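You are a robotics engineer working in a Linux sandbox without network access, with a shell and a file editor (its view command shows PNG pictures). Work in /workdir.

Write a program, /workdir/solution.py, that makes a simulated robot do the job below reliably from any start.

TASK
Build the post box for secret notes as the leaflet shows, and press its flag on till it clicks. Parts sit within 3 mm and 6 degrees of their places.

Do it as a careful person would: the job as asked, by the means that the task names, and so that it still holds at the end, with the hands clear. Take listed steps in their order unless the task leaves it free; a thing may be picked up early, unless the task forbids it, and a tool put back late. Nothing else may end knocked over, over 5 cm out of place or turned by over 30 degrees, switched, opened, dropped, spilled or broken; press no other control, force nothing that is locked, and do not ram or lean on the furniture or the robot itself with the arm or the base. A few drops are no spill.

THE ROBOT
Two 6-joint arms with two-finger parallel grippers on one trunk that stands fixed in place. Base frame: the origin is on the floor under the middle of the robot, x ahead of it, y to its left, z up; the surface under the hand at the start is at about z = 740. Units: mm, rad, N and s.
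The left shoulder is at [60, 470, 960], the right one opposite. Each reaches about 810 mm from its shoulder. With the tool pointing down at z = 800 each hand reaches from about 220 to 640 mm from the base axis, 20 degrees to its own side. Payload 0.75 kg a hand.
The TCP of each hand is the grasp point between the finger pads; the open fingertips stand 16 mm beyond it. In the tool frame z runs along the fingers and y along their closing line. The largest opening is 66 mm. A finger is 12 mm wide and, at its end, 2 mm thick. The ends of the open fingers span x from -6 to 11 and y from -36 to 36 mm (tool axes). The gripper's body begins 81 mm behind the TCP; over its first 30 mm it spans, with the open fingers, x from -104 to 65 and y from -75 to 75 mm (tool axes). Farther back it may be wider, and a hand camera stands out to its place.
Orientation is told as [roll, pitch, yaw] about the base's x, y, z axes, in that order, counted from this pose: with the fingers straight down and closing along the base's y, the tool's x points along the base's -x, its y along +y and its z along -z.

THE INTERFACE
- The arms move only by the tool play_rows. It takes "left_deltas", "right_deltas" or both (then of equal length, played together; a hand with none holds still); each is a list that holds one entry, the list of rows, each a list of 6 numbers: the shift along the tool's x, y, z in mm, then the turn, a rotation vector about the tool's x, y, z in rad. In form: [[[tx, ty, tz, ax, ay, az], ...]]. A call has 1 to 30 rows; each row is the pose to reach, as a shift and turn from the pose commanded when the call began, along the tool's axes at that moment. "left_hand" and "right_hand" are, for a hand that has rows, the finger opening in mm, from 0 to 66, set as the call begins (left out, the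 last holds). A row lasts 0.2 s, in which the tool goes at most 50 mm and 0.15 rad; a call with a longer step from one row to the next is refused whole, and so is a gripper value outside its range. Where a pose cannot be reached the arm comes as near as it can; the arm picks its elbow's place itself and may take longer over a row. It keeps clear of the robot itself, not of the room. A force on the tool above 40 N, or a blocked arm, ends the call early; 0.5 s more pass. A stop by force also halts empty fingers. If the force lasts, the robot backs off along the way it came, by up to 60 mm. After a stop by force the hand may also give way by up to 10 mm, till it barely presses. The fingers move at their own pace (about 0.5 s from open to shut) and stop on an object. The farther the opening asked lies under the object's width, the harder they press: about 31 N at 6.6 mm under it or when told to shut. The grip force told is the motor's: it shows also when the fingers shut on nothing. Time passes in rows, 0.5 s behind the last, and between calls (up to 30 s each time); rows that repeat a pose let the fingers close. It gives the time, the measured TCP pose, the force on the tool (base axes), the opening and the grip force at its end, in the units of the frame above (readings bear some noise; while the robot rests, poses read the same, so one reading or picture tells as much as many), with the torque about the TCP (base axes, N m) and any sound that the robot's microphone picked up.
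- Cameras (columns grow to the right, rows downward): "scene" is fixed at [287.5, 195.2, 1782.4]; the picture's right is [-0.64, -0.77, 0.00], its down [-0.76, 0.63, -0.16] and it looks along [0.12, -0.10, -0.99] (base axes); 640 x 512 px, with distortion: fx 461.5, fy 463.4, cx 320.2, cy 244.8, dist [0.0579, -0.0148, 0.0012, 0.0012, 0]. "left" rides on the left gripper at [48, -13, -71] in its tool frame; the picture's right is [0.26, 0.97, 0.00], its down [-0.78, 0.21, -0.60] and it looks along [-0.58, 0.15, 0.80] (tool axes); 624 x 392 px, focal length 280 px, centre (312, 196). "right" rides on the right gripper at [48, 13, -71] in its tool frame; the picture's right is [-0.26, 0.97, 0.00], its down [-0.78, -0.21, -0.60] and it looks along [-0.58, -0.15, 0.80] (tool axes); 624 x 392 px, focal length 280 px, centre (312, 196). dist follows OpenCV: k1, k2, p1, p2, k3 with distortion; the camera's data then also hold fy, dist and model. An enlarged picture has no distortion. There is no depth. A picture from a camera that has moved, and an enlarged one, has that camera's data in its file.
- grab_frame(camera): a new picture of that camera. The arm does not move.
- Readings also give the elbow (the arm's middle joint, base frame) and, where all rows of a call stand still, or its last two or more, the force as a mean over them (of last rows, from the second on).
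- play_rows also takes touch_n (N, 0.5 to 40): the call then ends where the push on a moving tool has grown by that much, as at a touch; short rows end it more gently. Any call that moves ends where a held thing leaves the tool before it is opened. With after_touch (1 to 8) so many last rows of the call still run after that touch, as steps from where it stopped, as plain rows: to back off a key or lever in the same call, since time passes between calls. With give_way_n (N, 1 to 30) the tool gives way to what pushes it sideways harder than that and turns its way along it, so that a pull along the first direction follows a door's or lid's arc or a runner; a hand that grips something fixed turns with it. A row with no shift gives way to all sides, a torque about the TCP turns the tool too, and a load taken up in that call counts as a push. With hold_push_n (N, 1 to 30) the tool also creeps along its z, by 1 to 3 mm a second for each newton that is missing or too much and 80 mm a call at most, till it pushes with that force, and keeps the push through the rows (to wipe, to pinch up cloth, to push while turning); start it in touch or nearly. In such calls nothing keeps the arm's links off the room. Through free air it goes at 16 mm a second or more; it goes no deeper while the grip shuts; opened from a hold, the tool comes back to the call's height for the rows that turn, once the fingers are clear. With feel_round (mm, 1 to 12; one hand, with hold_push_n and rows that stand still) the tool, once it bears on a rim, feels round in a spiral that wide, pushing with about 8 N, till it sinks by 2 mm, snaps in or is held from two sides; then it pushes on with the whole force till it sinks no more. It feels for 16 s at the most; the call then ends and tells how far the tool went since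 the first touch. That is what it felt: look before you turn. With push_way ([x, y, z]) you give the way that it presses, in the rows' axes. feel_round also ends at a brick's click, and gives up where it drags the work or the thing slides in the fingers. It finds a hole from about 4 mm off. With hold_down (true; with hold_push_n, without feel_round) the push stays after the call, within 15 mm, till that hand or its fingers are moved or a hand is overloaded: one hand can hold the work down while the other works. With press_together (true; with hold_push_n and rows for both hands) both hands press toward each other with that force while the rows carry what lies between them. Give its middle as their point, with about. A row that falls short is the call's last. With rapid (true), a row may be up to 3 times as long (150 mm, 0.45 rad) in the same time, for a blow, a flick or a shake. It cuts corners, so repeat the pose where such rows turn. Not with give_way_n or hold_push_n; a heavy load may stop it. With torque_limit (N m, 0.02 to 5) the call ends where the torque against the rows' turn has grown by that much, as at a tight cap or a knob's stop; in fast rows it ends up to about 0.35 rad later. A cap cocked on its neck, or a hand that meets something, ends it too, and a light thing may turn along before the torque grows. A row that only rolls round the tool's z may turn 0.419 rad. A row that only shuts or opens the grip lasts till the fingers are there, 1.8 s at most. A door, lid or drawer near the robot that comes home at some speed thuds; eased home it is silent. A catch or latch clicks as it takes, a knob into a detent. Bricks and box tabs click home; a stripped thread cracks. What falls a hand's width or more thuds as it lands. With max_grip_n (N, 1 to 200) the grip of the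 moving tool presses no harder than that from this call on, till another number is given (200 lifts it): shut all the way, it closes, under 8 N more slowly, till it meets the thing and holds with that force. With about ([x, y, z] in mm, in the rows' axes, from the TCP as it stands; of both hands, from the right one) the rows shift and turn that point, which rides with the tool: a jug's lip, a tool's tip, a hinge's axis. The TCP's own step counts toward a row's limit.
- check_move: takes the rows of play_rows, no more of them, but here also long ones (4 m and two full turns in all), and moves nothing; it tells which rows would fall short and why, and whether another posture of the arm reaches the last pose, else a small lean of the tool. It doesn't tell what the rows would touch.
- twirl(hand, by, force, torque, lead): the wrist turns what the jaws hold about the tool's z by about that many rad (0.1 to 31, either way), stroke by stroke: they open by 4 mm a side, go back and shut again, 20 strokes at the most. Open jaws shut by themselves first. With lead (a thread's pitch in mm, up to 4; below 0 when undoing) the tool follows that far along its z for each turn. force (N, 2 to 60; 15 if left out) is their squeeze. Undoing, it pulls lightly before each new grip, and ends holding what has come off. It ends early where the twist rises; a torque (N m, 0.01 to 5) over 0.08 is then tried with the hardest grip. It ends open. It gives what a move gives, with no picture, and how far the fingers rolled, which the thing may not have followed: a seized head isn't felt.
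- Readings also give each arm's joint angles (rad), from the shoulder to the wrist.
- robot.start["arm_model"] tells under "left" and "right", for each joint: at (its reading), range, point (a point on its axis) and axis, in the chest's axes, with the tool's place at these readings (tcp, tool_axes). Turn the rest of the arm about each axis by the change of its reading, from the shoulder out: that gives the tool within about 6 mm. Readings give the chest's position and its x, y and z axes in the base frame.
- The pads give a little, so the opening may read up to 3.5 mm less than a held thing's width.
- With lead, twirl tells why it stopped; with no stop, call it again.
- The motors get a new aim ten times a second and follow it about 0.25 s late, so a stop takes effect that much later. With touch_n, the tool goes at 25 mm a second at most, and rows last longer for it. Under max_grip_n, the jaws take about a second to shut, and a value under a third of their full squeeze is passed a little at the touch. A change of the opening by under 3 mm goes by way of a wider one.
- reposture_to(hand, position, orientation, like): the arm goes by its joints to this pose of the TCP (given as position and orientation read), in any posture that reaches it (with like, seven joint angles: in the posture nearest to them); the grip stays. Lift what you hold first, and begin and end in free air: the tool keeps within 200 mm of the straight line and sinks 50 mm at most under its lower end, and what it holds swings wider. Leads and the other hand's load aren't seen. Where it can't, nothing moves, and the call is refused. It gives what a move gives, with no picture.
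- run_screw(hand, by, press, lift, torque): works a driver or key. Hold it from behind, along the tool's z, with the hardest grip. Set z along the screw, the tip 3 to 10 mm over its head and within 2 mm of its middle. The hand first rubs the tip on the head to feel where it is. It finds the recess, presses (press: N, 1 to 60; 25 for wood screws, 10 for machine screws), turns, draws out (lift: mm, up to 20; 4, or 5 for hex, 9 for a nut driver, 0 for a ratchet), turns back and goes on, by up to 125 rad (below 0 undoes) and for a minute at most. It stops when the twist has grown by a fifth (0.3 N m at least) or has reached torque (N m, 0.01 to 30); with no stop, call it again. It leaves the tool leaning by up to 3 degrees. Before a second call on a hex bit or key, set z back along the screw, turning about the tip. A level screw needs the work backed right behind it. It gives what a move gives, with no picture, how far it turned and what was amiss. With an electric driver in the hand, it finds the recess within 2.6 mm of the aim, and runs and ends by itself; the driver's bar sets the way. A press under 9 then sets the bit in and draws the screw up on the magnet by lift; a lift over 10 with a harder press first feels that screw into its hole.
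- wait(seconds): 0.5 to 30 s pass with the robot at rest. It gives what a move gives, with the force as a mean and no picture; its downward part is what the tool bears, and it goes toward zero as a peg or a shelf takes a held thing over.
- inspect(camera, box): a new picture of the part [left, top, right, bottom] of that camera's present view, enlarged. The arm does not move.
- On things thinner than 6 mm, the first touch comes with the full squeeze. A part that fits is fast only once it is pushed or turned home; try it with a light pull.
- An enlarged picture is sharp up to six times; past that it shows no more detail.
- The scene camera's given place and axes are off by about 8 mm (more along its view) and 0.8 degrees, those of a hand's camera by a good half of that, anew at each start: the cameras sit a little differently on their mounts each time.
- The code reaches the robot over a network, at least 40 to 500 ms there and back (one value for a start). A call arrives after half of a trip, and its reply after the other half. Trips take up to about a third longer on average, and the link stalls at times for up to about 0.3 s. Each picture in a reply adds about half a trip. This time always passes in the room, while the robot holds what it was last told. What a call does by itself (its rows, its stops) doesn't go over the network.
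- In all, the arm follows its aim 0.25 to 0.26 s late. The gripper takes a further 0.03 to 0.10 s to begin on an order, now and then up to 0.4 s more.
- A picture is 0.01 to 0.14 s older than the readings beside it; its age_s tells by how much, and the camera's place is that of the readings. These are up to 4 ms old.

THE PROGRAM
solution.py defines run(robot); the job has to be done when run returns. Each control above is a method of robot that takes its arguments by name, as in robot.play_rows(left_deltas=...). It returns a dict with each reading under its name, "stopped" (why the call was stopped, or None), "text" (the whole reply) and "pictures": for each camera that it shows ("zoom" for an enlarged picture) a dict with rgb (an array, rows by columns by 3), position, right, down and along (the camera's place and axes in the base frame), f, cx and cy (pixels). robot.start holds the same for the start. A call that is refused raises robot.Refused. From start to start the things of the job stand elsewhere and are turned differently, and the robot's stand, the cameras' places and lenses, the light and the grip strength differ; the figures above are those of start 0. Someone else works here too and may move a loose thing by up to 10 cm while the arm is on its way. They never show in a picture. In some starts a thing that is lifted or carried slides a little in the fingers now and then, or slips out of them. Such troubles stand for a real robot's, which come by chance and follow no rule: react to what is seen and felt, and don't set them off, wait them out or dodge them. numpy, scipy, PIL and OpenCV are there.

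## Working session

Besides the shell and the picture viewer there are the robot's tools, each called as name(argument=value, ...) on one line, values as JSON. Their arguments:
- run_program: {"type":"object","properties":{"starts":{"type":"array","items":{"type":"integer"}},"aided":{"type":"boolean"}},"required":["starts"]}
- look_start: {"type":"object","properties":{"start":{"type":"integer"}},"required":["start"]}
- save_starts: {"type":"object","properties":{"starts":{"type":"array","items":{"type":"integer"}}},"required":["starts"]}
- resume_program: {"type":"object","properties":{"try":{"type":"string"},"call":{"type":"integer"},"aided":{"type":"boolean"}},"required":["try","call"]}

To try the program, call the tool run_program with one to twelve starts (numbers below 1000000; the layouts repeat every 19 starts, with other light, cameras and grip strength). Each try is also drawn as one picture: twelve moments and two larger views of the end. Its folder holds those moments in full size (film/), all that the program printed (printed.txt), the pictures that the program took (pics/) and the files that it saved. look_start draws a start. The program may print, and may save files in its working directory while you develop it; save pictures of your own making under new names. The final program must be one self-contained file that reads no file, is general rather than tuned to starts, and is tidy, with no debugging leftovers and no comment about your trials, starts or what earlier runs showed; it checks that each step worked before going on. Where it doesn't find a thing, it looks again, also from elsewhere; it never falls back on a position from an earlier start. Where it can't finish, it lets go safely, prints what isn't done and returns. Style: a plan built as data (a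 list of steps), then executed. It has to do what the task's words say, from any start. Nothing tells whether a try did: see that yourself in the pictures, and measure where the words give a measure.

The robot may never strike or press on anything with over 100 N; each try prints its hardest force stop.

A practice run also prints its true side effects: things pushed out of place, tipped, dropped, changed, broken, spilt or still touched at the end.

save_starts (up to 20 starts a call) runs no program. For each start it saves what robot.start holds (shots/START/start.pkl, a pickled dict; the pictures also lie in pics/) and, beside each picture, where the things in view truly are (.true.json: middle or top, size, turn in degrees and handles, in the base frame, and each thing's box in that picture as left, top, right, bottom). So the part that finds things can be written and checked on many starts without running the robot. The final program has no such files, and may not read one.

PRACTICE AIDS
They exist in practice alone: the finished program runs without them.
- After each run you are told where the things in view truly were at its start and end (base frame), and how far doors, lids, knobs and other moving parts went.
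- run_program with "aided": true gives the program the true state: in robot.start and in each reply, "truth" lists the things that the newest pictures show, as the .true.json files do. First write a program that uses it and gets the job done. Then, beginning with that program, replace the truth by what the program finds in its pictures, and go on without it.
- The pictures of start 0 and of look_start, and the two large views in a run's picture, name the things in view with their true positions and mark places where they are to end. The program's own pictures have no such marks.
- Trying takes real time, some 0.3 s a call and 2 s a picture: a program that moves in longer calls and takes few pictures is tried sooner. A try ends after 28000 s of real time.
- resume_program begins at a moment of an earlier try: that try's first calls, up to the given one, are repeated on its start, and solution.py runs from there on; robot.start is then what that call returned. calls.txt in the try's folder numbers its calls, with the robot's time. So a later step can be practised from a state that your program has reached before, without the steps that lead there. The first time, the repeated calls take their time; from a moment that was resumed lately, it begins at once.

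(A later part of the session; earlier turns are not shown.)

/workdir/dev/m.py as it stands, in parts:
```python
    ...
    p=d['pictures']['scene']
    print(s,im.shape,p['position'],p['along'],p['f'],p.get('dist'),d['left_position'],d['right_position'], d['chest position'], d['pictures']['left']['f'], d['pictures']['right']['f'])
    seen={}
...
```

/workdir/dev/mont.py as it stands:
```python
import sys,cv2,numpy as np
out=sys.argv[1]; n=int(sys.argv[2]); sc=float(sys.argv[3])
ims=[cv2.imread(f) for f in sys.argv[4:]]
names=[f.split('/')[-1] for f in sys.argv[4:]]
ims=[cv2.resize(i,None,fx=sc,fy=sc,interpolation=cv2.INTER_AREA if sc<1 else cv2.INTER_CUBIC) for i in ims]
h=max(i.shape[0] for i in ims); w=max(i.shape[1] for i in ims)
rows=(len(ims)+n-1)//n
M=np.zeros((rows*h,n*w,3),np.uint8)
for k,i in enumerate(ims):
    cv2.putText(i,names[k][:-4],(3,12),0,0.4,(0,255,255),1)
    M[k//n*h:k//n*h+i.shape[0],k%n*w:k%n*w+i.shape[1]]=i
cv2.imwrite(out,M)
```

View /workdir/dev/a.png

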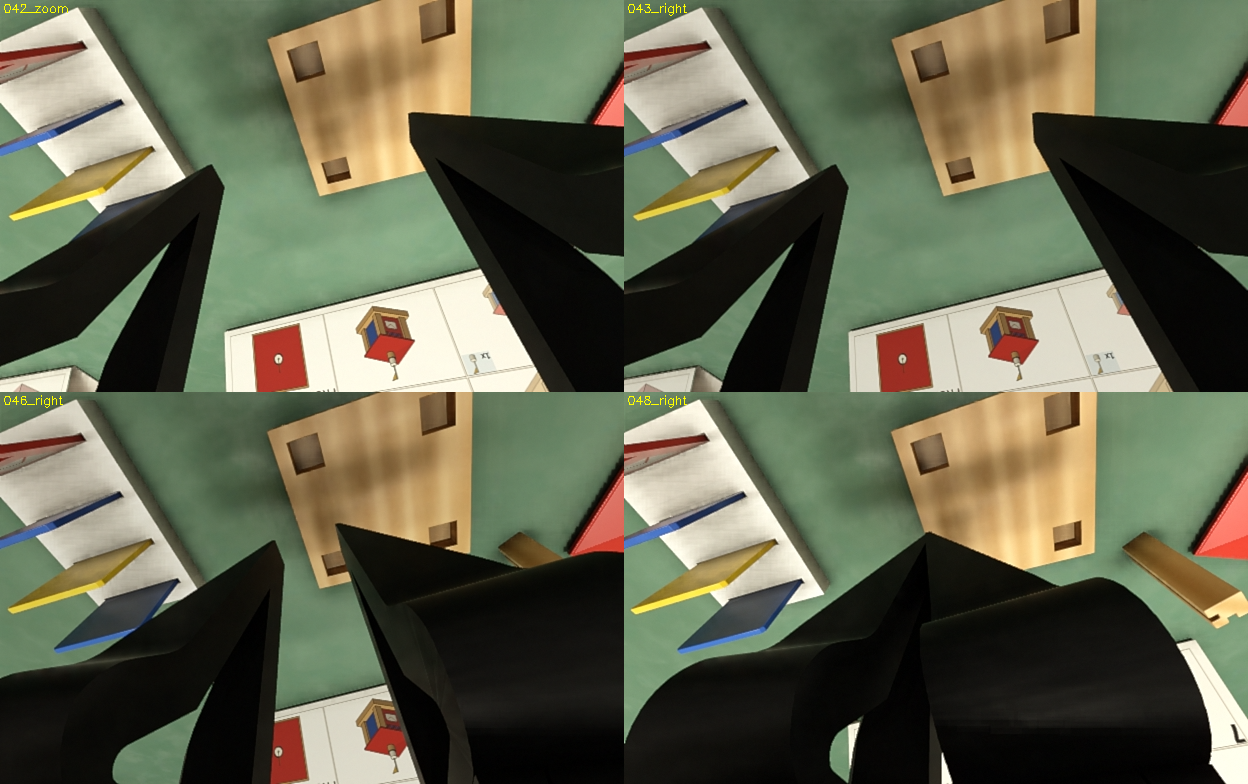

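```bash
cd /workdir; cat > dev/xl.py <<'E'
import numpy as np, pickle, time
from scipy.spatial.transform import Rotation as Rot
np.set_printoptions(precision=2,suppress=True,linewidth=200)
R0=np.diag([-1.,1,-1])
def rv(v): return Rot.from_rotvec(v).as_matrix()
def lg(R): return Rot.from_matrix(R).as_rotvec()
def Rz(a): return rv([0,0,a])
def pose(r,h):
    return np.array(r[h+'_position']), Rot.from_euler('xyz',r[h+'_orientation']).as_matrix()@R0
J=[0,1,3,4,5,6]
class Kin:
    def __init__(s,start,h):
        m=start['arm_model'][h]; c=np.array(start['chest position'])
        s.at=np.array(m['at'])[J]; s.pt=np.array(m['point'])[J]+c; s.ax=np.array(m['axis'])[J]
        s.ax/=np.linalg.norm(s.ax,axis=1)[:,None]
        s.p=np.array(m['tcp'])+c; s.R=Rot.from_matrix(np.array(m['tool_axes']).T).as_matrix(); s.rng=np.array(m['range'])[J]
    def fk(s,q):
        R=np.eye(3);t=np.zeros(3);P=[];A=[]
        for i in range(6):
            P.append(R@s.pt[i]+t);A.append(R@s.ax[i])
            Q=rv(s.ax[i]*(q[i]-s.at[i])); t=t+R@(s.pt[i]-Q@s.pt[i]); R=R@Q
        p=R@s.p+t; P=np.array(P);A=np.array(A)
        return p,R@s.R,np.vstack([np.cross(A,p-P).T,A.T])
    def ik(s,p,R,q):
        q=np.array(q,float)
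        for _ in range(50):
            a,B,Jm=s.fk(q); e=np.r_[p-a,lg(R@B.T)*200]; Jm=Jm*np.array([1,1,1,200,200,200])[:,None]
            d=np.linalg.solve(Jm.T@Jm+1*np.eye(6),Jm.T@e); q+=d/max(1,np.abs(d).max()/.3)
            if np.abs(d).max()<1e-6:break
        return q
class Arm:
    def __init__(s,robot,h):
        s.rb=robot;s.h=h;s.r=robot.start;s.k=Kin(robot.start,h) if 'arm_model' in robot.start else Kin(pickle.load(open('/workdir/shots/0/start.pkl','rb')),h)
        s.cp,s.cR=pose(s.r,h); s.log=[]
    def q(s): return np.array(s.r[s.h+'_joint angles'])[J]
    def pose(s): return pose(s.r,s.h)
    def rep(s,p,R=R0):
        s.r=s.rb.reposture_to(hand=s.h,position=list(map(float,p)),orientation=list(Rot.from_matrix(R@R0.T).as_euler('xyz')))
        s.cp,s.cR=np.array(p,float),R; s.show('rep')
    def rows(s,poses,tag='',**kw):
        rows=[[float(x) for x in np.r_[s.cR.T@(p-s.cp),lg(s.cR.T@R)]] for p,R in poses]
        if 'hand' in kw: kw[s.h+'_hand']=kw.pop('hand')
        s.r=s.rb.play_rows(**{s.h+'_deltas':[rows]},**kw)
        s.cp,s.cR=np.array(poses[-1][0],float),poses[-1][1]
        s.show(tag)
    def go(s,p,R=None,v=30,hold=0,**kw):
        R=s.cR if R is None else R; p=np.array(p,float)
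        d=p-s.cp;w=lg(R@s.cR.T)
        n=int(max(1,np.ceil(np.linalg.norm(d)/v),np.ceil(np.linalg.norm(w)/0.12)))
        P=[(s.cp+d*(i+1)/n,rv(w*(i+1)/n)@s.cR) for i in range(n)]+[(p,R)]*hold
        for i in range(0,len(P),30): s.rows(P[i:i+30],**kw)
    def show(s,tag=''):
        p,R=s.pose();q=s.q();qc=s.k.ik(s.cp,s.cR,q)
        s.log.append((s.r['clock'],s.cp,s.cR,p,R,q,qc))
        print('%5.1f'%s.r['clock'],tag,s.h[0],s.cp.round(1),'e',(p-s.cp).round(1),'dq',((q-qc)*1000).round(0).astype(int),'F',s.r[s.h+'_contact_force'],'w',s.r[s.h+'_gripper_width'],s.r['stopped'] or '')
    def truth(s,name=None):
        return [t for t in s.r.get('truth',[]) if name is None or name in t['name']]
E
cat > solution.py <<'E'
import sys; sys.path.insert(0,'/workdir/dev')
from xl import *
def run(robot):
    a=Arm(robot,'right')
    T=np.array([400,-130,900.])
    a.rep(T)
    print(a.k.fk(a.q())[0]-a.pose()[0])
    for i in range(3):
        a.r=robot.wait(seconds=5);a.show('wait')
    for k in range(2):
        a.go(T+[0,0,20],tag='up');a.go(T,v=10,tag='down')
    for d in ([15,0,0],[-15,0,0],[0,15,0],[0,-15,0]):
        a.go(T+d,tag='side');a.go(T,v=10,tag='back')
    q0=a.k.ik(T,R0,a.q())
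    for sg in (1,-1,1,-1):
        a.rows([a.k.fk(q0+sg*0.03)[:2]]*2,tag='joint%d'%sg)
        a.rows([a.k.fk(q0+sg*0.03*f)[:2] for f in (.7,.4,.2,.1,0)],tag='back')
    for rep in range(2):
      for hold in (1,2):
        n=28//hold
        a.rows([a.k.fk(q0+0.025*(-1)**i*(1-i/n))[:2] for i in range(n+1) for _ in range(hold)],tag='dither%d'%hold)
        a.r=robot.wait(seconds=3);a.show('wait')
    for i in range(12):
        a.go(T-[0,0,2*i+2],tag='dn')
    print(a.k.fk(a.q())[0]-a.pose()[0])
E
```

```text
(no output)
```

run_program(starts=[6])

```text
start 6: the program crashed; ended at 40 s after 25 calls; force stops 0; side effects: none; picture: runs/005_start6/film.png
truly, at the start (base frame, mm): post box base middle [423.0, 9.0, 750.0], turned 179.0 degrees; grooved post middle [280.0, 26.0, 785.0], turned -100.0 degrees; grooved post middle [384.0, 227.0, 785.0], turned -19.0 degrees; grooved post middle [504.0, 114.0, 785.0], turned -60.0 degrees; grooved post middle [349.0, 117.0, 785.0], turned 174.0 degrees; slotted wall middle [328.0, -205.0, 783.0], turned -90.0 degrees; plywood wall middle [404.0, -205.0, 783.0], turned -90.0 degrees; plywood wall middle [366.0, -205.0, 783.0], turned -90.0 degrees; plywood wall middle [442.0, -205.0, 783.0], turned -90.0 degrees; post box roof middle [488.0, 228.0, 765.0], turned 158.0 degrees; flag middle [297.0, -68.0, 769.0], turned 143.0 degrees; stick-on wax seal middle [412.0, 405.0, 787.0], turned -90.0 degrees
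truly, at the end (base frame, mm): post box base middle [423.0, 9.0, 750.0], turned 179.0 degrees; grooved post middle [280.0, 26.0, 785.0], turned -100.0 degrees; grooved post middle [384.0, 227.0, 785.0], turned -19.0 degrees; grooved post middle [504.0, 114.0, 785.0], turned -60.0 degrees; grooved post middle [349.0, 117.0, 785.0], turned 174.0 degrees; slotted wall middle [328.0, -205.0, 783.0], turned -90.0 degrees; plywood wall middle [404.0, -205.0, 783.0], turned -90.0 degrees; plywood wall middle [366.0, -205.0, 783.0], turned -90.0 degrees; plywood wall middle [442.0, -205.0, 783.0], turned -90.0 degrees; post box roof middle [488.0, 228.0, 765.0], turned 158.0 degrees; flag middle [297.0, -68.0, 769.0], turned 143.0 degrees; note bundle middle [395.0, -445.0, 748.0], turned -6.0 degrees; leaflet middle [745.0, -26.0, 873.0], turned -85.0 degrees; stick-on wax seal middle [412.0, 405.0, 787.0], turned -90.0 degrees
truly, parts that move: pink mailer left inner wall turns from 90 (shut) to 0 (open) degrees: 0 at the start, 0 to 0 on the way, 0 at the end
.9 back r [ 400. -130.  900.] e [ -0.2  -2.3 -16.3] dq [-3 38 -7  1  6 -2] F [4.5, 4.9, -1.4] w 66.2 
 24.8 side r [ 385. -130.  900.] e [ -1.   -3.3 -15.8] dq [-3 33  1  1  1 -4] F [3.4, 3.9, -1.0] w 66.2 
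 25.8 back r [ 400. -130.  900.] e [-4.4 -4.3 -8.1] dq [ 0  6 19  1 -1  3] F [-3.5, -2.6, 0.1] w 66.2 
 26.6 side r [ 400. -115.  900.] e [-1.  -6.5 -8.9] dq [-8  8 16  1  0 -7] F [-2.2, -4.0, -0.6] w 66.2 
 27.7 back r [ 400. -130.  900.] e [ -3.4  -0.5 -17.7] dq [ 4 36  2  1 -1  7] F [3.3, 4.6, -0.3] w 66.2 
 28.5 side r [ 400. -145.  900.] e [ -3.4  -0.9 -16.9] dq [ 3 33  3  1 -1  6] F [4.0, 4.5, 0.0] w 66.2 
 29.6 back r [ 400. -130.  900.] e [ -2.9  -5.5 -10.9] dq [-5 10 22  1 -8 -2] F [-3.2, -2.8, -0.2] w 66.2 
 30.6 joint1 r [ 373.7 -128.5  878. ] e [ 2.3 -0.6 -5.2] dq [-2 13 -4 -5 -7 -4] F [0.6, 0.2, 1.3] w 66.2 
 32.2 back r [ 400. -130.  900.] e [ -6.6  -3.  -21. ] dq [ 6 39  8  1  6  8] F [-0.1, 0.4, -2.1] w 66.2 
 33.3 joint-1 r [ 425.6 -133.5  923.9] e [ -3.3  -3.  -20.7] dq [-3 40  2  5  8 -2] F [-0.4, 0.5, -2.5] w 66.2 
 34.9 back r [ 400. -130.  900.] e [ 1.8 -2.4 -5. ] dq [-5 11  0 -4 -1 -7] F [1.1, 0.6, 1.2] w 66.2 
 36.0 joint1 r [ 373.7 -128.5  878. ] e [-0.2 -2.1 -4.2] dq [-2  6  6 -3 -3 -2] F [-0.3, 0.0, 1.1] w 66.2 
 37.6 back r [ 400. -130.  900.] e [ -7.7  -4.4 -21.3] dq [ 4 32 21  2  1  0] F [-0.7, 0.9, -1.7] w 66.2 
 38.7 joint-1 r [ 425.6 -133.5  923.9] e [ -5.7  -4.3 -21.5] dq [-1 33 18  6  3 -2] F [0.1, 0.6, -2.0] w 66.2 
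 40.3 back r [ 400. -130.  900.] e [ 1.3 -3.  -4.9] dq [-5  8  5 -4 -5 -6] F [1.4, 0.4, 1.1] w 66.2 
Traceback (most recent call last):
  File "solution.py", line 21, in run
    a.rows([a.k.fk(q0+0.025*(-1)**i*(1-i/n))[:2] for i in range(n+1) for _ in range(hold)],tag='dither%d'%hold)
    ~~~~~~^^^^^^^^^^^^^^^^^^^^^^^^^^^^^^^^^^^^^^^^^^^^^^^^^^^^^^^^^^^^^^^^^^^^^^^^^^^^^^^^^^^^^^^^^^^^^^^^^^^^^
  File "/workdir/dev/xl.py", line 43, in rows
    s.r=s.rb.play_rows(**{s.h+'_deltas':[rows]},**kw)
        ~~~~~~~~~~~~~~^^^^^^^^^^^^^^^^^^^^^^^^^^^^^^^
Refused: row 2 steps farther than a row can; nothing moved
```

```bash
cd /workdir; cat runs/005*/printed.txt | cut -c1-260
```

```text
  1.4 rep r [ 400. -130.  900.] e [-1.  -1.2 -3.4] dq [-1 10 -5  1 11  1] F [0.5, 0.3, 2.1] w 66.2 
[0.2  0.04 0.15]
  7.0 wait r [ 400. -130.  900.] e [-1.2 -1.6 -6.2] dq [-1 11  3  1  1  1] F [-0.9, -0.6, 0.7] w 66.2 
 12.7 wait r [ 400. -130.  900.] e [-1.4 -1.8 -6.9] dq [-1 11  5  1  1  1] F [-0.2, 0.5, 0.3] w 66.2 
 18.3 wait r [ 400. -130.  900.] e [-1.7 -2.1 -7.5] dq [-1 13  5  1  1  1] F [0.0, -0.2, 0.5] w 66.2 
 19.1 up r [ 400. -130.  920.] e [ -4.4  -4.5 -20.7] dq [ 0 33 17  1 -1  1] F [-0.4, -0.3, -2.6] w 66.2 
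 20.1 down r [ 400. -130.  900.] e [ 0.2  0.1 -3.2] dq [ -1  13 -11   1   9   1] F [0.8, 0.1, 2.3] w 66.2 
 21.0 up r [ 400. -130.  920.] e [ -4.2  -4.1 -20.1] dq [ 0 33 15  1 -1  1] F [-0.2, -1.3, -2.6] w 66.2 
 22.0 down r [ 400. -130.  900.] e [ 0.1 -0.6 -5.1] dq [-1 13 -4  1  2  1] F [1.8, 0.5, 1.0] w 66.2 
 22.9 side r [ 415. -130.  900.] e [-5.8 -2.8 -9.2] dq [ 5  6 20  1 -3  7] F [-3.7, -3.9, -0.5] w 66.2 
 23.9 back r [ 400. -130.  900.] e [ -0.2  -2.3 -16.3] dq [-3 38 -7  1  6 -2] F [4.5, 4.9, -1.4] w 66.2 
 24.8 side r [ 385. -130.  900.] e [ -1.   -3.3 -15.8] dq [-3 33  1  1  1 -4] F [3.4, 3.9, -1.0] w 66.2 
 25.8 back r [ 400. -130.  900.] e [-4.4 -4.3 -8.1] dq [ 0  6 19  1 -1  3] F [-3.5, -2.6, 0.1] w 66.2 
 26.6 side r [ 400. -115.  900.] e [-1.  -6.5 -8.9] dq [-8  8 16  1  0 -7] F [-2.2, -4.0, -0.6] w 66.2 
 27.7 back r [ 400. -130.  900.] e [ -3.4  -0.5 -17.7] dq [ 4 36  2  1 -1  7] F [3.3, 4.6, -0.3] w 66.2 
 28.5 side r [ 400. -145.  900.] e [ -3.4  -0.9 -16.9] dq [ 3 33  3  1 -1  6] F [4.0, 4.5, 0.0] w 66.2 
 29.6 back r [ 400. -130.  900.] e [ -2.9  -5.5 -10.9] dq [-5 10 22  1 -8 -2] F [-3.2, -2.8, -0.2] w 66.2 
 30.6 joint1 r [ 373.7 -128.5  878. ] e [ 2.3 -0.6 -5.2] dq [-2 13 -4 -5 -7 -4] F [0.6, 0.2, 1.3] w 66.2 
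 32.2 back r [ 400. -130.  900.] e [ -6.6  -3.  -21. ] dq [ 6 39  8  1  6  8] F [-0.1, 0.4, -2.1] w 66.2 
 33.3 joint-1 r [ 425.6 -133.5  923.9] e [ -3.3  -3.  -20.7] dq [-3 40  2  5  8 -2] F [-0.4, 0.5, -2.5] w 66.2 
 34.9 back r [ 400. -130.  900.] e [ 1.8 -2.4 -5. ] dq [-5 11  0 -4 -1 -7] F [1.1, 0.6, 1.2] w 66.2 
 36.0 joint1 r [ 373.7 -128.5  878. ] e [-0.2 -2.1 -4.2] dq [-2  6  6 -3 -3 -2] F [-0.3, 0.0, 1.1] w 66.2 
 37.6 back r [ 400. -130.  900.] e [ -7.7  -4.4 -21.3] dq [ 4 32 21  2  1  0] F [-0.7, 0.9, -1.7] w 66.2 
 38.7 joint-1 r [ 425.6 -133.5  923.9] e [ -5.7  -4.3 -21.5] dq [-1 33 18  6  3 -2] F [0.1, 0.6, -2.0] w 66.2 
 40.3 back r [ 400. -130.  900.] e [ 1.3 -3.  -4.9] dq [-5  8  5 -4 -5 -6] F [1.4, 0.4, 1.1] w 66.2 
Traceback (most recent call last):
  File "solution.py", line 21, in run
    a.rows([a.k.fk(q0+0.025*(-1)**i*(1-i/n))[:2] for i in range(n+1) for _ in range(hold)],tag='dither%d'%hold)
    ~~~~~~^^^^^^^^^^^^^^^^^^^^^^^^^^^^^^^^^^^^^^^^^^^^^^^^^^^^^^^^^^^^^^^^^^^^^^^^^^^^^^^^^^^^^^^^^^^^^^^^^^^^^
  File "/workdir/dev/xl.py", line 43, in rows
    s.r=s.rb.play_rows(**{s.h+'_deltas':[rows]},**kw)
        ~~~~~~~~~~~~~~^^^^^^^^^^^^^^^^^^^^^^^^^^^^^^^
Refused: row 2 steps farther than a row can; nothing moved
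```

```bash
cd /workdir; cat > dev/vis.py <<'E'
import numpy as np, cv2, json
from scipy.spatial.transform import Rotation as Rot
from scipy.ndimage import gaussian_filter1d
def rv(v): return Rot.from_rotvec(v).as_matrix()
def lg(R): return Rot.from_matrix(R).as_rotvec()
def Rz(a): return rv([0,0,a])
def unit(v): v=np.asarray(v,float); return v/np.linalg.norm(v,axis=-1,keepdims=True)
def TR(p=(0,0,0),R=np.eye(3)):
    T=np.eye(4);T[:3,:3]=R;T[:3,3]=p;return T
inv=np.linalg.inv
def ap(T,P): return np.asarray(P)@T[:3,:3].T+T[:3,3]
class View:
    def __init__(s,p):
        s.rgb=p['rgb']; s.img=s.rgb.astype(np.float32); s.f=p['f']; s.c=np.array([p['cx'],p['cy']])-.5
        s.T=TR(p['position'],Rot.from_matrix(np.array([p['right'],p['down'],p['along']]).T).as_matrix())
    def px(s,Pc): return Pc[...,:2]/Pc[...,2:]*s.f+s.c
    def at(s,uv):
        uv=np.asarray(uv,np.float32); sh=uv.shape[:-1]; uv=uv.reshape(sh[0],-1,2)
        return cv2.remap(s.img,uv[...,0],uv[...,1],cv2.INTER_LINEAR,borderMode=cv2.BORDER_REPLICATE).reshape(*sh,3)
def load(f):
    p=json.load(open(f[:-4]+'.json')); p['rgb']=cv2.imread(f)[:,:,::-1]; return View(p)
E
cat > dev/meas.py <<'E'
import sys; sys.path.insert(0,'/workdir/dev')
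from vis import *
def rect(v,T,half,res,z):
    g=(np.arange(-half,half,res)+res/2); X,Y=np.meshgrid(g,-g)
    P=np.stack([X,Y,np.full_like(X,z)],-1)
    return v.at(v.px(ap(inv(v.T)@T,P)))
E
cat > solution.py <<'E'
import sys; sys.path.insert(0,'/workdir/dev')
from xl import *
import vis
def box(pic,P,half):
    v=vis.View(pic); c=v.px(vis.ap(vis.inv(v.T),np.array(P,float))); H,W=pic['rgb'].shape[:2]
    hx=half;hy=half*H/W
    c=np.clip(c,[hx,hy],[W-hx,H-hy])
    return [float(x) for x in (c[0]-hx,c[1]-hy,c[0]+hx,c[1]+hy)]
def run(robot):
    L=Arm(robot,'left');R=Arm(robot,'right')
    R.go([400,-40,900],R0,hold=2)
    R.go([440,0,880],R0,hold=2)
    p=robot.grab_frame(camera='right')['pictures']['right']
    for b in ([156,0,468,196],): robot.inspect(camera='right',box=b)
    R.go([400,-300,1000],R0,hold=2)
    L.go([349,117,900],Rz(np.radians(-6))@R0,hold=2)
    robot.grab_frame(camera='left')
    L.go([349,117,860],hold=2,hand=40)
    robot.grab_frame(camera='left')
    robot.inspect(camera='left',box=[208,30,416,160])
    L.go([349,117,950],hold=2,hand=66)
    L.go([488,228,950],Rz(np.radians(-22))@R0,hold=2)
    L.go([488,228,830],hold=2)
    robot.grab_frame(camera='left')
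    print(L.truth('roof'))
E
```

```text
(no output)
```

run_program(starts=[6], aided=true)

```text
start 6: the program ran to its end; ended at 18 s after 14 calls; force stops 0; side effects: none; picture: runs/006_start6/film.png
truly, at the start (base frame, mm): post box base middle [423.0, 9.0, 750.0], turned 179.0 degrees; grooved post middle [280.0, 26.0, 785.0], turned -100.0 degrees; grooved post middle [384.0, 227.0, 785.0], turned -19.0 degrees; grooved post middle [504.0, 114.0, 785.0], turned -60.0 degrees; grooved post middle [349.0, 117.0, 785.0], turned 174.0 degrees; slotted wall middle [328.0, -205.0, 783.0], turned -90.0 degrees; plywood wall middle [404.0, -205.0, 783.0], turned -90.0 degrees; plywood wall middle [366.0, -205.0, 783.0], turned -90.0 degrees; plywood wall middle [442.0, -205.0, 783.0], turned -90.0 degrees; post box roof middle [488.0, 228.0, 765.0], turned 158.0 degrees; flag middle [297.0, -68.0, 769.0], turned 143.0 degrees; stick-on wax seal middle [412.0, 405.0, 787.0], turned -90.0 degrees
truly, at the end (base frame, mm): post box base middle [423.0, 9.0, 750.0], turned 179.0 degrees; grooved post middle [280.0, 26.0, 785.0], turned -100.0 degrees; grooved post middle [384.0, 227.0, 785.0], turned -19.0 degrees; grooved post middle [504.0, 114.0, 785.0], turned -60.0 degrees; grooved post middle [349.0, 117.0, 785.0], turned 174.0 degrees; slotted wall middle [328.0, -205.0, 783.0], turned -90.0 degrees; plywood wall middle [404.0, -205.0, 783.0], turned -90.0 degrees; plywood wall middle [366.0, -205.0, 783.0], turned -90.0 degrees; plywood wall middle [442.0, -205.0, 783.0], turned -90.0 degrees; post box roof middle [488.0, 228.0, 765.0], turned 158.0 degrees; flag middle [297.0, -68.0, 769.0], turned 143.0 degrees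; seal holder middle [443.0, 405.0, 762.0], turned -90.0 degrees; stick-on wax seal middle [412.0, 405.0, 787.0], turned -90.0 degrees; note bundle middle [395.0, -445.0, 748.0], turned -6.0 degrees; creased sheet right corner middle [342.0, 513.0, 751.0], turned to -16.0 degrees (shut -180.0, open 0.0); leaflet middle [745.0, -26.0, 873.0], turned -85.0 degrees
truly, parts that move: creased sheet right corner turns from -180 (shut) to 0 (open) degrees: -16 at the start, -16 to -16 on the way, -16 at the end; creased sheet hem turns from 180 (shut) to 0 (open) degrees: 20 at the start, 20 to 20 on the way, 20 at the end
  2.6  r [400. -40. 900.] e [-1.   2.1 -1.2] dq [  3  15 -21   2  16   0] F [-5.0, -5.0, -0.3] w 66.2 
  3.8  r [440.   0. 880.] e [-12.7  -6.8   5.7] dq [  8 -13   0   2  18   7] F [-3.0, -1.3, -0.3] w 66.2 
  7.6  r [ 400. -300. 1000.] e [-11.8  -9.6   1. ] dq [-14 -44  52  12  -2 -12] F [2.8, 2.4, 0.8] w 66.2 
 10.1  l [349. 117. 900.] e [ 0.1 -4.8  6.8] dq [  3  -5 -17   6   9   1] F [0.2, -0.2, 2.1] w 66.1 
 11.7  l [349. 117. 860.] e [ 0.8 -4.8  7.1] dq [  3  -7 -16   6  12   1] F [0.5, -1.2, 1.9] w 40.0 
 13.8  l [349. 117. 950.] e [-3.4 -0.1 -8.3] dq [ 2 13  7  6  0 -1] F [0.0, 0.9, -2.2] w 65.9 
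 16.0  l [488. 228. 950.] e [-0.8  0.2 -2.1] dq [ -5  -3  12  14 -11  -4] F [-5.2, 2.3, -2.2] w 65.9 
 17.9  l [488. 228. 830.] e [ 2.7 -2.6  5.8] dq [ -4  -4 -14  14   9  -4] F [1.4, 0.6, 1.9] w 65.9 
[{'name': 'post box roof', 'centre': [488.0, 228.0, 765.0], 'size': [116.0, 116.0, 50.0], 'yaw': 158.0, 'tilt': 0, 'foot_top_z': [740.0, 790.0]}]
```

```bash
cd /workdir; cat runs/006*/printed.txt | cut -c1-260;  python3 dev/mont.py dev/a.png 2 1 $(ls runs/006*/pics/*.png | grep -v /000_)
```

```text
  2.6  r [400. -40. 900.] e [-1.   2.1 -1.2] dq [  3  15 -21   2  16   0] F [-5.0, -5.0, -0.3] w 66.2 
  3.8  r [440.   0. 880.] e [-12.7  -6.8   5.7] dq [  8 -13   0   2  18   7] F [-3.0, -1.3, -0.3] w 66.2 
  7.6  r [ 400. -300. 1000.] e [-11.8  -9.6   1. ] dq [-14 -44  52  12  -2 -12] F [2.8, 2.4, 0.8] w 66.2 
 10.1  l [349. 117. 900.] e [ 0.1 -4.8  6.8] dq [  3  -5 -17   6   9   1] F [0.2, -0.2, 2.1] w 66.1 
 11.7  l [349. 117. 860.] e [ 0.8 -4.8  7.1] dq [  3  -7 -16   6  12   1] F [0.5, -1.2, 1.9] w 40.0 
 13.8  l [349. 117. 950.] e [-3.4 -0.1 -8.3] dq [ 2 13  7  6  0 -1] F [0.0, 0.9, -2.2] w 65.9 
 16.0  l [488. 228. 950.] e [-0.8  0.2 -2.1] dq [ -5  -3  12  14 -11  -4] F [-5.2, 2.3, -2.2] w 65.9 
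 17.9  l [488. 228. 830.] e [ 2.7 -2.6  5.8] dq [ -4  -4 -14  14   9  -4] F [1.4, 0.6, 1.9] w 65.9 
[{'name': 'post box roof', 'centre': [488.0, 228.0, 765.0], 'size': [116.0, 116.0, 50.0], 'yaw': 158.0, 'tilt': 0, 'foot_top_z': [740.0, 790.0]}]
```

View /workdir/dev/a.png

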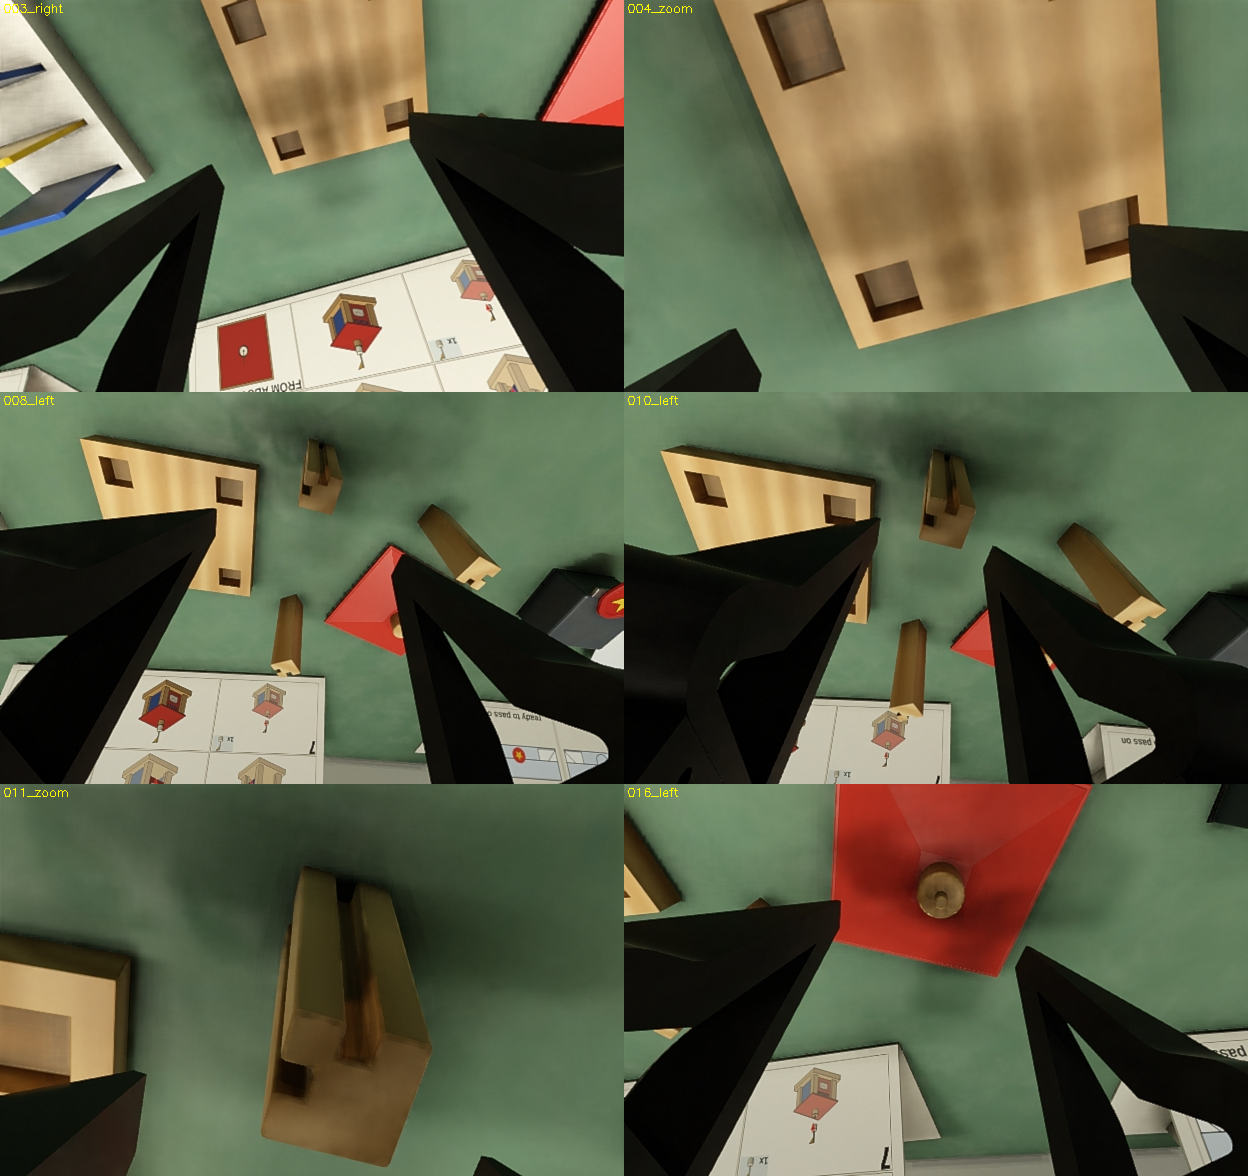

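```bash
cd /workdir; cat >> dev/vis.py <<'E'

class Model:
    """Edge samples (point, tangent, the two face normals, bevel radius) and solid boxes."""
    def __init__(s,step=2.5): s.rows=[]; s.boxes=[]; s.step=step; s.ne=0
    def line(s,a,b,nA,nB,r=0.,n=None):
        a,b=np.array(a,float),np.array(b,float); L=np.linalg.norm(b-a); n=n or max(2,min(14,int(round(L/s.step))))
        m=min(1.2,L*.25)/L
        for u in np.linspace(m,1-m,n): s.rows.append(np.r_[a+(b-a)*u,(b-a)/L,nA,nB,r,s.ne])
        s.ne+=1
    def prism(s,poly,z0,z1,r=0.,M=np.eye(4),ends=(1,1),sides=True):
        k=len(s.rows); P=np.array(poly,float); D=unit(np.roll(P,-1,0)-P); N=np.c_[D[:,1],-D[:,0],0*D[:,0]]
        for i in range(len(P)):
            j=(i+1)%len(P)
            if ends[0]: s.line([*P[i],z0],[*P[j],z0],[0,0,-1],N[i],r)
            if ends[1]: s.line([*P[i],z1],[*P[j],z1],[0,0,1],N[i],r)
            if sides and D[i,0]*D[j,1]-D[i,1]*D[j,0]>0: s.line([*P[j],z0],[*P[j],z1],N[i],N[j],r)
        for w in s.rows[k:]:
            w[:3]=ap(M,w[:3]); w[3:12]=(w[3:12].reshape(3,3)@M[:3,:3].T).ravel()
    def ring(s,rad,z,up,r=0.,n=24):
        for i,a in enumerate(np.arange(n)*2*np.pi/n):
            e=np.array([np.cos(a),np.sin(a),0]); s.rows.append(np.r_[e*rad+[0,0,z],-e[1],e[0],0,0,0,up,e,r,s.ne+i*4//n])
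        s.ne+=4
    def barrel(s,rad,z0,z1):
        for sg in (1,-1): s.line([0,0,z0],[0,0,z1],[0,0,0],[0,0,0],sg*rad)
    def box(s,lo,hi): s.boxes.append((lo,hi))
    def done(s):
        A=np.array(s.rows); s.P,s.t,s.nA,s.nB,s.r,s.id=A[:,:3],A[:,3:6],A[:,6:9],A[:,9:12],A[:,12],A[:,13].astype(int)
        s.B=np.array(s.boxes,float).reshape(-1,2,3); s.round=np.abs(s.nA).sum(1)==0
        return s
    def outline(s,eye):
        """Points of the edges as seen from eye; visible; silhouette; inward normal sign."""
        v=unit(eye-s.P); a=(s.nA*v).sum(1); b=(s.nB*v).sum(1)
        side=unit(np.cross(s.t,v)+1e-9); mid=s.nA+s.nB
        side*=np.where(s.round,np.sign(s.r),np.sign((side*mid).sum(1)))[:,None]
        sil=(a*b<0)|s.round; ok=(np.maximum(a,b)>0.05)|s.round
        n=np.where(sil[:,None],side,unit(mid+1e-9))
        core=s.P-s.r[:,None]*mid/(1+(s.nA*s.nB).sum(1))[:,None]
        return core+np.abs(s.r)[:,None]*n,ok,sil,side,a,b
    def hides(s,P,eye,pad=-0.3):
        if not len(s.B): return np.zeros(len(P),bool)
        d=eye-P; L=np.linalg.norm(d,axis=1)[:,None]; d=d/L; d=np.where(np.abs(d)<1e-9,1e-9,d)[:,None]
        t0=(s.B[None,:,0]-pad-P[:,None])/d; t1=(s.B[None,:,1]+pad-P[:,None])/d
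        a=np.minimum(t0,t1).max(2); b=np.maximum(t0,t1).min(2)
        return ((a<b)&(b>1.5)&(a<L)).any(1)
def sq(h,c=(0,0),hy=None):
    hy=hy or h
    return [(c[0]-h,c[1]-hy),(c[0]+h,c[1]-hy),(c[0]+h,c[1]+hy),(c[0]-h,c[1]+hy)]
def find_edges(v,uv,nrm,reach,sigma=1.0,along=2):
    k=np.arange(-reach-3,reach+3.01,1.); tg=np.c_[-nrm[:,1],nrm[:,0]]
    pr=sum(v.at(uv[:,None]+k[None,:,None]*nrm[:,None]+o*tg[:,None]) for o in np.linspace(-along,along,5))/5
    pr=np.log(pr+25)
    g=np.linalg.norm(gaussian_filter1d(pr,sigma,axis=1,order=1),axis=2)
    pk=np.zeros_like(g,bool); pk[:,1:-1]=(g[:,1:-1]>=g[:,:-2])&(g[:,1:-1]>g[:,2:])
    sc=np.where(pk&(np.abs(k)<=reach),g*np.exp(-.5*(k/(0.7*reach))**2),0)
    i=np.clip(sc.argmax(1),1,len(k)-2); j=np.arange(len(i)); a,b,c=g[j,i-1],g[j,i],g[j,i+1]
    return k[i]+np.clip(.5*(a-c)/np.minimum(a-2*b+c,-1e-9),-.5,.5),b*(sc[j,i]>0)
def draw(v,items,sc=1):
    im=cv2.resize(v.rgb[:,:,::-1].copy(),None,fx=sc,fy=sc,interpolation=cv2.INTER_CUBIC)
    for uv,col in items:
        for p in uv: cv2.circle(im,tuple(int(x) for x in np.round(((p+.5)*sc-.5)*8)),7,col,-1,cv2.LINE_AA,3)
    return im
E
cat > dev/meas.py <<'E'
import sys; sys.path.insert(0,'/workdir/dev')
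from vis import *
from scipy.optimize import least_squares
np.set_printoptions(precision=2,suppress=True,linewidth=200)
class FM(Model):
    def line(s,a,b,nA,nB,r=0.,n=None): Model.line(s,a,b,nA,nB,r,10)
def shapefit(views,Ts,mk,prm,free,reaches=(25,12,8,5,3,3,2),out='dev/a.png',rs=0.02,shift=True):
    """views: list; Ts: object pose guess in the world per view"""
    prm=dict(prm); Cs=[inv(v.T)@T for v,T in zip(views,Ts)]; C0=[C.copy() for C in Cs]
    if shift:
      for i,(v,C) in enumerate(zip(views,Cs)):
        m=mk(**prm); eye=inv(C)[:3,3]; P,ok,sil,side,a,b=m.outline(eye); ok&=~m.hides(P,eye)
        uv=v.px(ap(C,P[ok])); L=cv2.GaussianBlur(np.log(v.img+25),(0,0),3)
        G=np.sqrt((cv2.Sobel(L,-1,1,0)**2+cv2.Sobel(L,-1,0,1)**2).sum(2)); G=np.minimum(G,.25); H,W=G.shape
        best=max(((G[np.clip(uv[:,1]+dy,0,H-1).astype(int),np.clip(uv[:,0]+dx,0,W-1).astype(int)]).mean(),dx,dy) for dx in range(-150,150,3) for dy in range(-150,150,3))
        c=v.px(C[:3,3]); u0=unit(C[:3,3]); u1=unit(np.r_[(c+best[1:]-v.c)/v.f,1]); Cs[i]=TR(R=rv(np.cross(u0,u1)))@C; C0[i]=Cs[i].copy()
    for it,reach in enumerate(reaches):
        m=mk(**prm); obs=[]
        for v,C in zip(views,Cs):
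            eye=inv(C)[:3,3]; P,ok,sil,side,a,b=m.outline(eye); ok&=~m.hides(P,eye)
            uv=v.px(ap(C,P)); t=unit(v.px(ap(C,P+m.t*.1))-uv); n=np.c_[-t[:,1],t[:,0]]
            H,W=v.img.shape[:2]; ok&=(uv>4).all(1)&(uv<[W-4,H-4]).all(1)
            d,g=find_edges(v,uv,n,reach); ok&=g>0.015
            obs.append((ok,uv+d[:,None]*n,n))
        fr=free if it>0 else []
        def unpack(x):
            p=dict(prm); p.update({k:x[i] for i,k in enumerate(fr)}); y=x[len(fr):].reshape(-1,6)
            return p,[C@TR(w[:3],rv(w[3:]/100)) for C,w in zip(Cs,y)]
        def res(x):
            p,CC=unpack(x); mm=mk(**p); o=[]
            for v,C,Co,(ok,uv,n) in zip(views,CC,C0,obs):
                P=mm.outline(inv(C)[:3,3])[0]; o.append(((v.px(ap(C,P))-uv)*n).sum(1)[ok])
                o.append(lg(C[:3,:3]@Co[:3,:3].T)/rs*.3); o.append((C[:3,3]-Co[:3,3])/6*.3)
            o.append([(p[k]-prm[k])*.05 for k in fr])
            return np.concatenate(o)
        r=least_squares(res,np.r_[[prm[k] for k in fr],np.zeros(6*len(Cs))],loss='cauchy',f_scale=max(.5,reach/5),max_nfev=15,diff_step=None)
        prm,Cs=unpack(r.x)
    print({k:round(float(x),2) for k,x in prm.items()},'med',np.median(np.abs(r.fun)).round(2),[np.linalg.norm(C[:3,3]).round(1)-np.linalg.norm(Co[:3,3]).round(1) for C,Co in zip(Cs,C0)])
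    m=mk(**prm); ims=[]
    for v,C,(ok,uv,n) in zip(views,Cs,obs):
        ims.append(cv2.resize(draw(v,[(v.px(ap(C,m.outline(inv(C)[:3,3])[0]))[ok],(255,255,0))]),None,fx=1,fy=1))
    h=max(i.shape[0] for i in ims)
    cv2.imwrite(out,np.hstack([np.pad(i,((0,h-i.shape[0]),(0,0),(0,0))) for i in ims]))
    return prm,Cs
def base(h=62,c=42,s=11,d=12,H=20,r=0):
    m=FM(); m.prism(sq(h),0,H,r)
    for x in (-c,c):
        for y in (-c,c):
            m.prism(sq(s,(x,y))[::-1],H-d,H,0,ends=(0,1),sides=False)
            P=sq(s,(x,y))
            for i in range(4):
                m.line([*P[i],H-d],[*P[(i+1)%4],H-d],[0,0,1],[0,0,1])
    for k in (-1,1):
        m.box([-h,min(k*(c+s),k*h),0],[h,max(k*(c+s),k*h),H]); m.box([min(k*(c+s),k*h),-h,0],[max(k*(c+s),k*h),h,H])
    m.box([-h,-c+s,0],[h,c-s,H]); m.box([-c+s,-h,0],[c-s,h,H])
    return m.done()
def post(h=10,g=2.8,d=6,H=90,r=.7):
    m=FM(); m.prism([(-h,-h),(h,-h),(h,-g),(h-d,-g),(h-d,g),(h,g),(h,h),(g,h),(g,h-d),(-g,h-d),(-g,h),(-h,h)],0,H,r)
    m.box([-h,-h,0],[h,-g,H]);m.box([-h,-h,0],[-g,h,H]);m.box([-h,-h,0],[h-d,h-d,H]);m.box([g,g,0],[h,h,H])
    return m.done()
if __name__=='__main__':
    D='runs/003_start6/pics/'
    shapefit([load(D+'012_zoom.png'),load('runs/006_start6/pics/004_zoom.png')],[TR([423,9,740],Rz(np.radians(179)))]*2,base,dict(h=62,c=42,s=11,d=12,H=20),['c','s','d'],out='dev/a.png')
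    shapefit([load(D+'016_zoom.png'),load(D+'015_zoom.png')],[TR([504,114,740],Rz(np.radians(-60))),TR([280,26,740],Rz(np.radians(-100)))],post,dict(h=10,g=2.8,d=6,H=90,r=.7),['g','d','r','h'],out='dev/b.png')
E
python3 dev/meas.py; python3 dev/mont.py dev/c.png 1 1 dev/a.png dev/b.png
```

```text
{'h': 62.0, 'c': 42.06, 's': 10.33, 'd': 13.81, 'H': 20.0} med 0.12 [np.float64(13.899999999999977), np.float64(2.0)]
{'h': 10.13, 'g': 2.05, 'd': 4.87, 'H': 90.0, 'r': 1.18} med 0.25 [np.float64(1.9999999999998863), np.float64(0.0)]
```

View /workdir/dev/c.png

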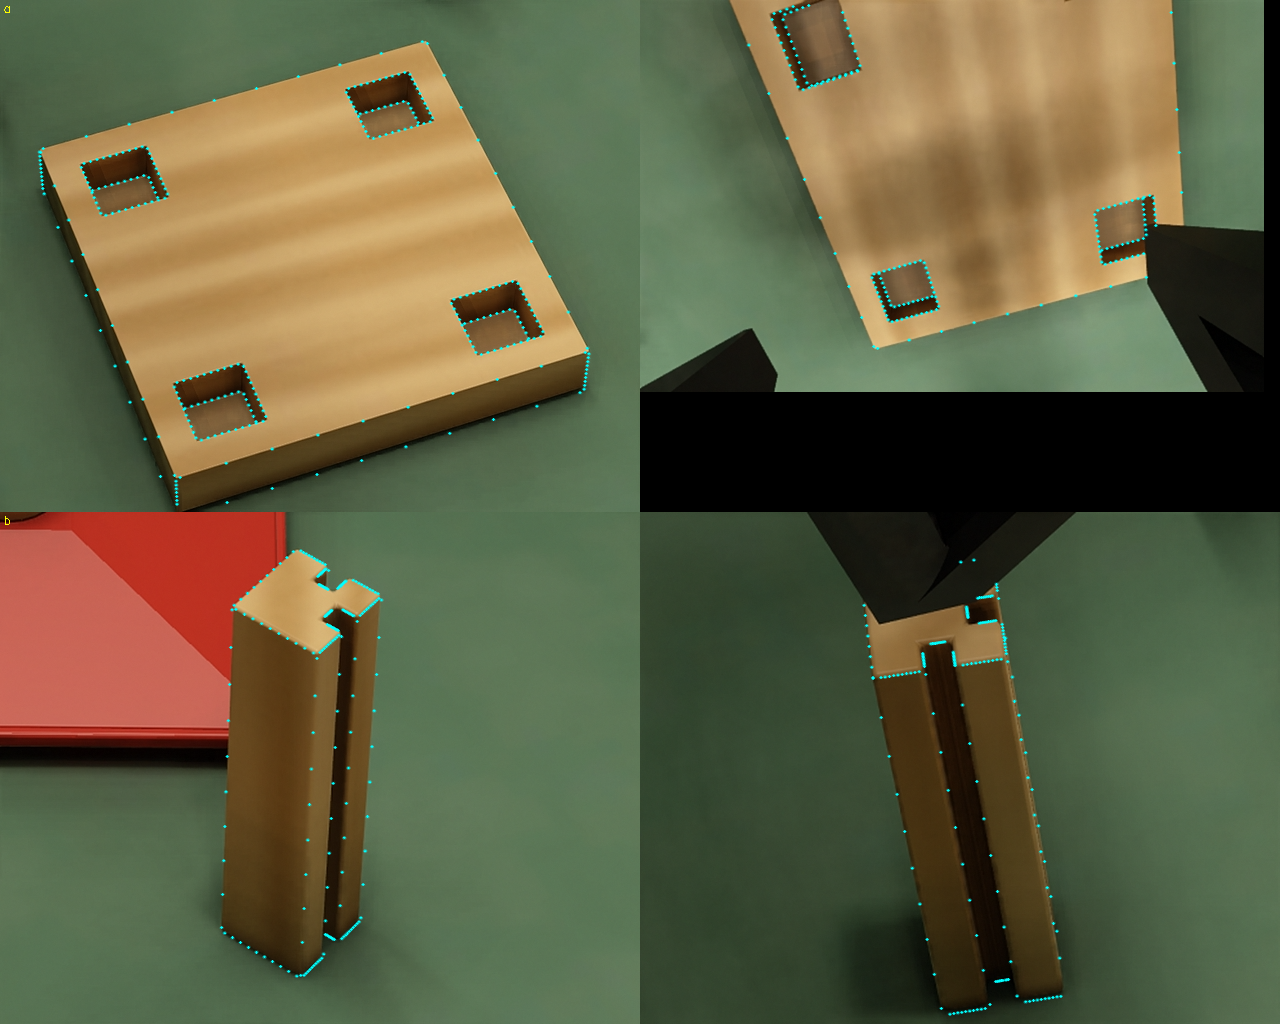

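```bash
cd /workdir; cat > solution.py <<'E'
import sys; sys.path.insert(0,'/workdir/dev')
from xl import *
import vis
def run(robot):
    rng=np.random.default_rng(0); out=[]
    A={h:Arm(robot,h) for h in ('left','right')}
    B=np.array([t for t in robot.start['truth'] if 'base' in t['name']][0]['centre'])
    A['left'].rep([300,400,1050]);A['right'].rep([300,-400,1050])
    for h,sg in (('right',-1),('left',1)):
        a=A[h]; k=a.k
        rad=np.arctan2(B[1]-sg*470,B[0]-60)
        for i in range(14):
            for t in range(200):
                yaw=rad+rng.uniform(-1.6,1.6)*(1 if i<10 else 2); pit=rng.uniform(-.1,.8); rol=rng.uniform(-.3,.3)
                R=Rz(yaw)@rv([0,-pit,0])@rv([rol,0,0])@R0
                cam=np.array([48,-13*sg,-71.]); d=vis.unit([-.25,.07*sg,.95])
                p=B-R@(cam+d*rng.uniform(230,330))
                q=k.ik(p,R,a.q())
                if p[2]>880 and np.linalg.norm(k.fk(q)[0]-p)<.1 and (q>k.rng[:,0]+.1).all() and (q<k.rng[:,1]-.1).all() and q[2]>.4 and q[4]>.3: break
            a.go(p,R,hold=1)
            pic=robot.grab_frame(camera=h)['pictures'][h]
            out.append((h,a.q(),a.pose(),pic))
            if i in (3,7):
                for dz in (15,-15):
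                    a.go(a.cp+[0,0,dz],hold=1); out.append((h,a.q(),a.pose(),robot.grab_frame(camera=h)['pictures'][h]))
        a.go([300,400*sg,1050],R0)
    pickle.dump((robot.start,out),open('data.pkl','wb'))
E
```

```text
(no output)
```

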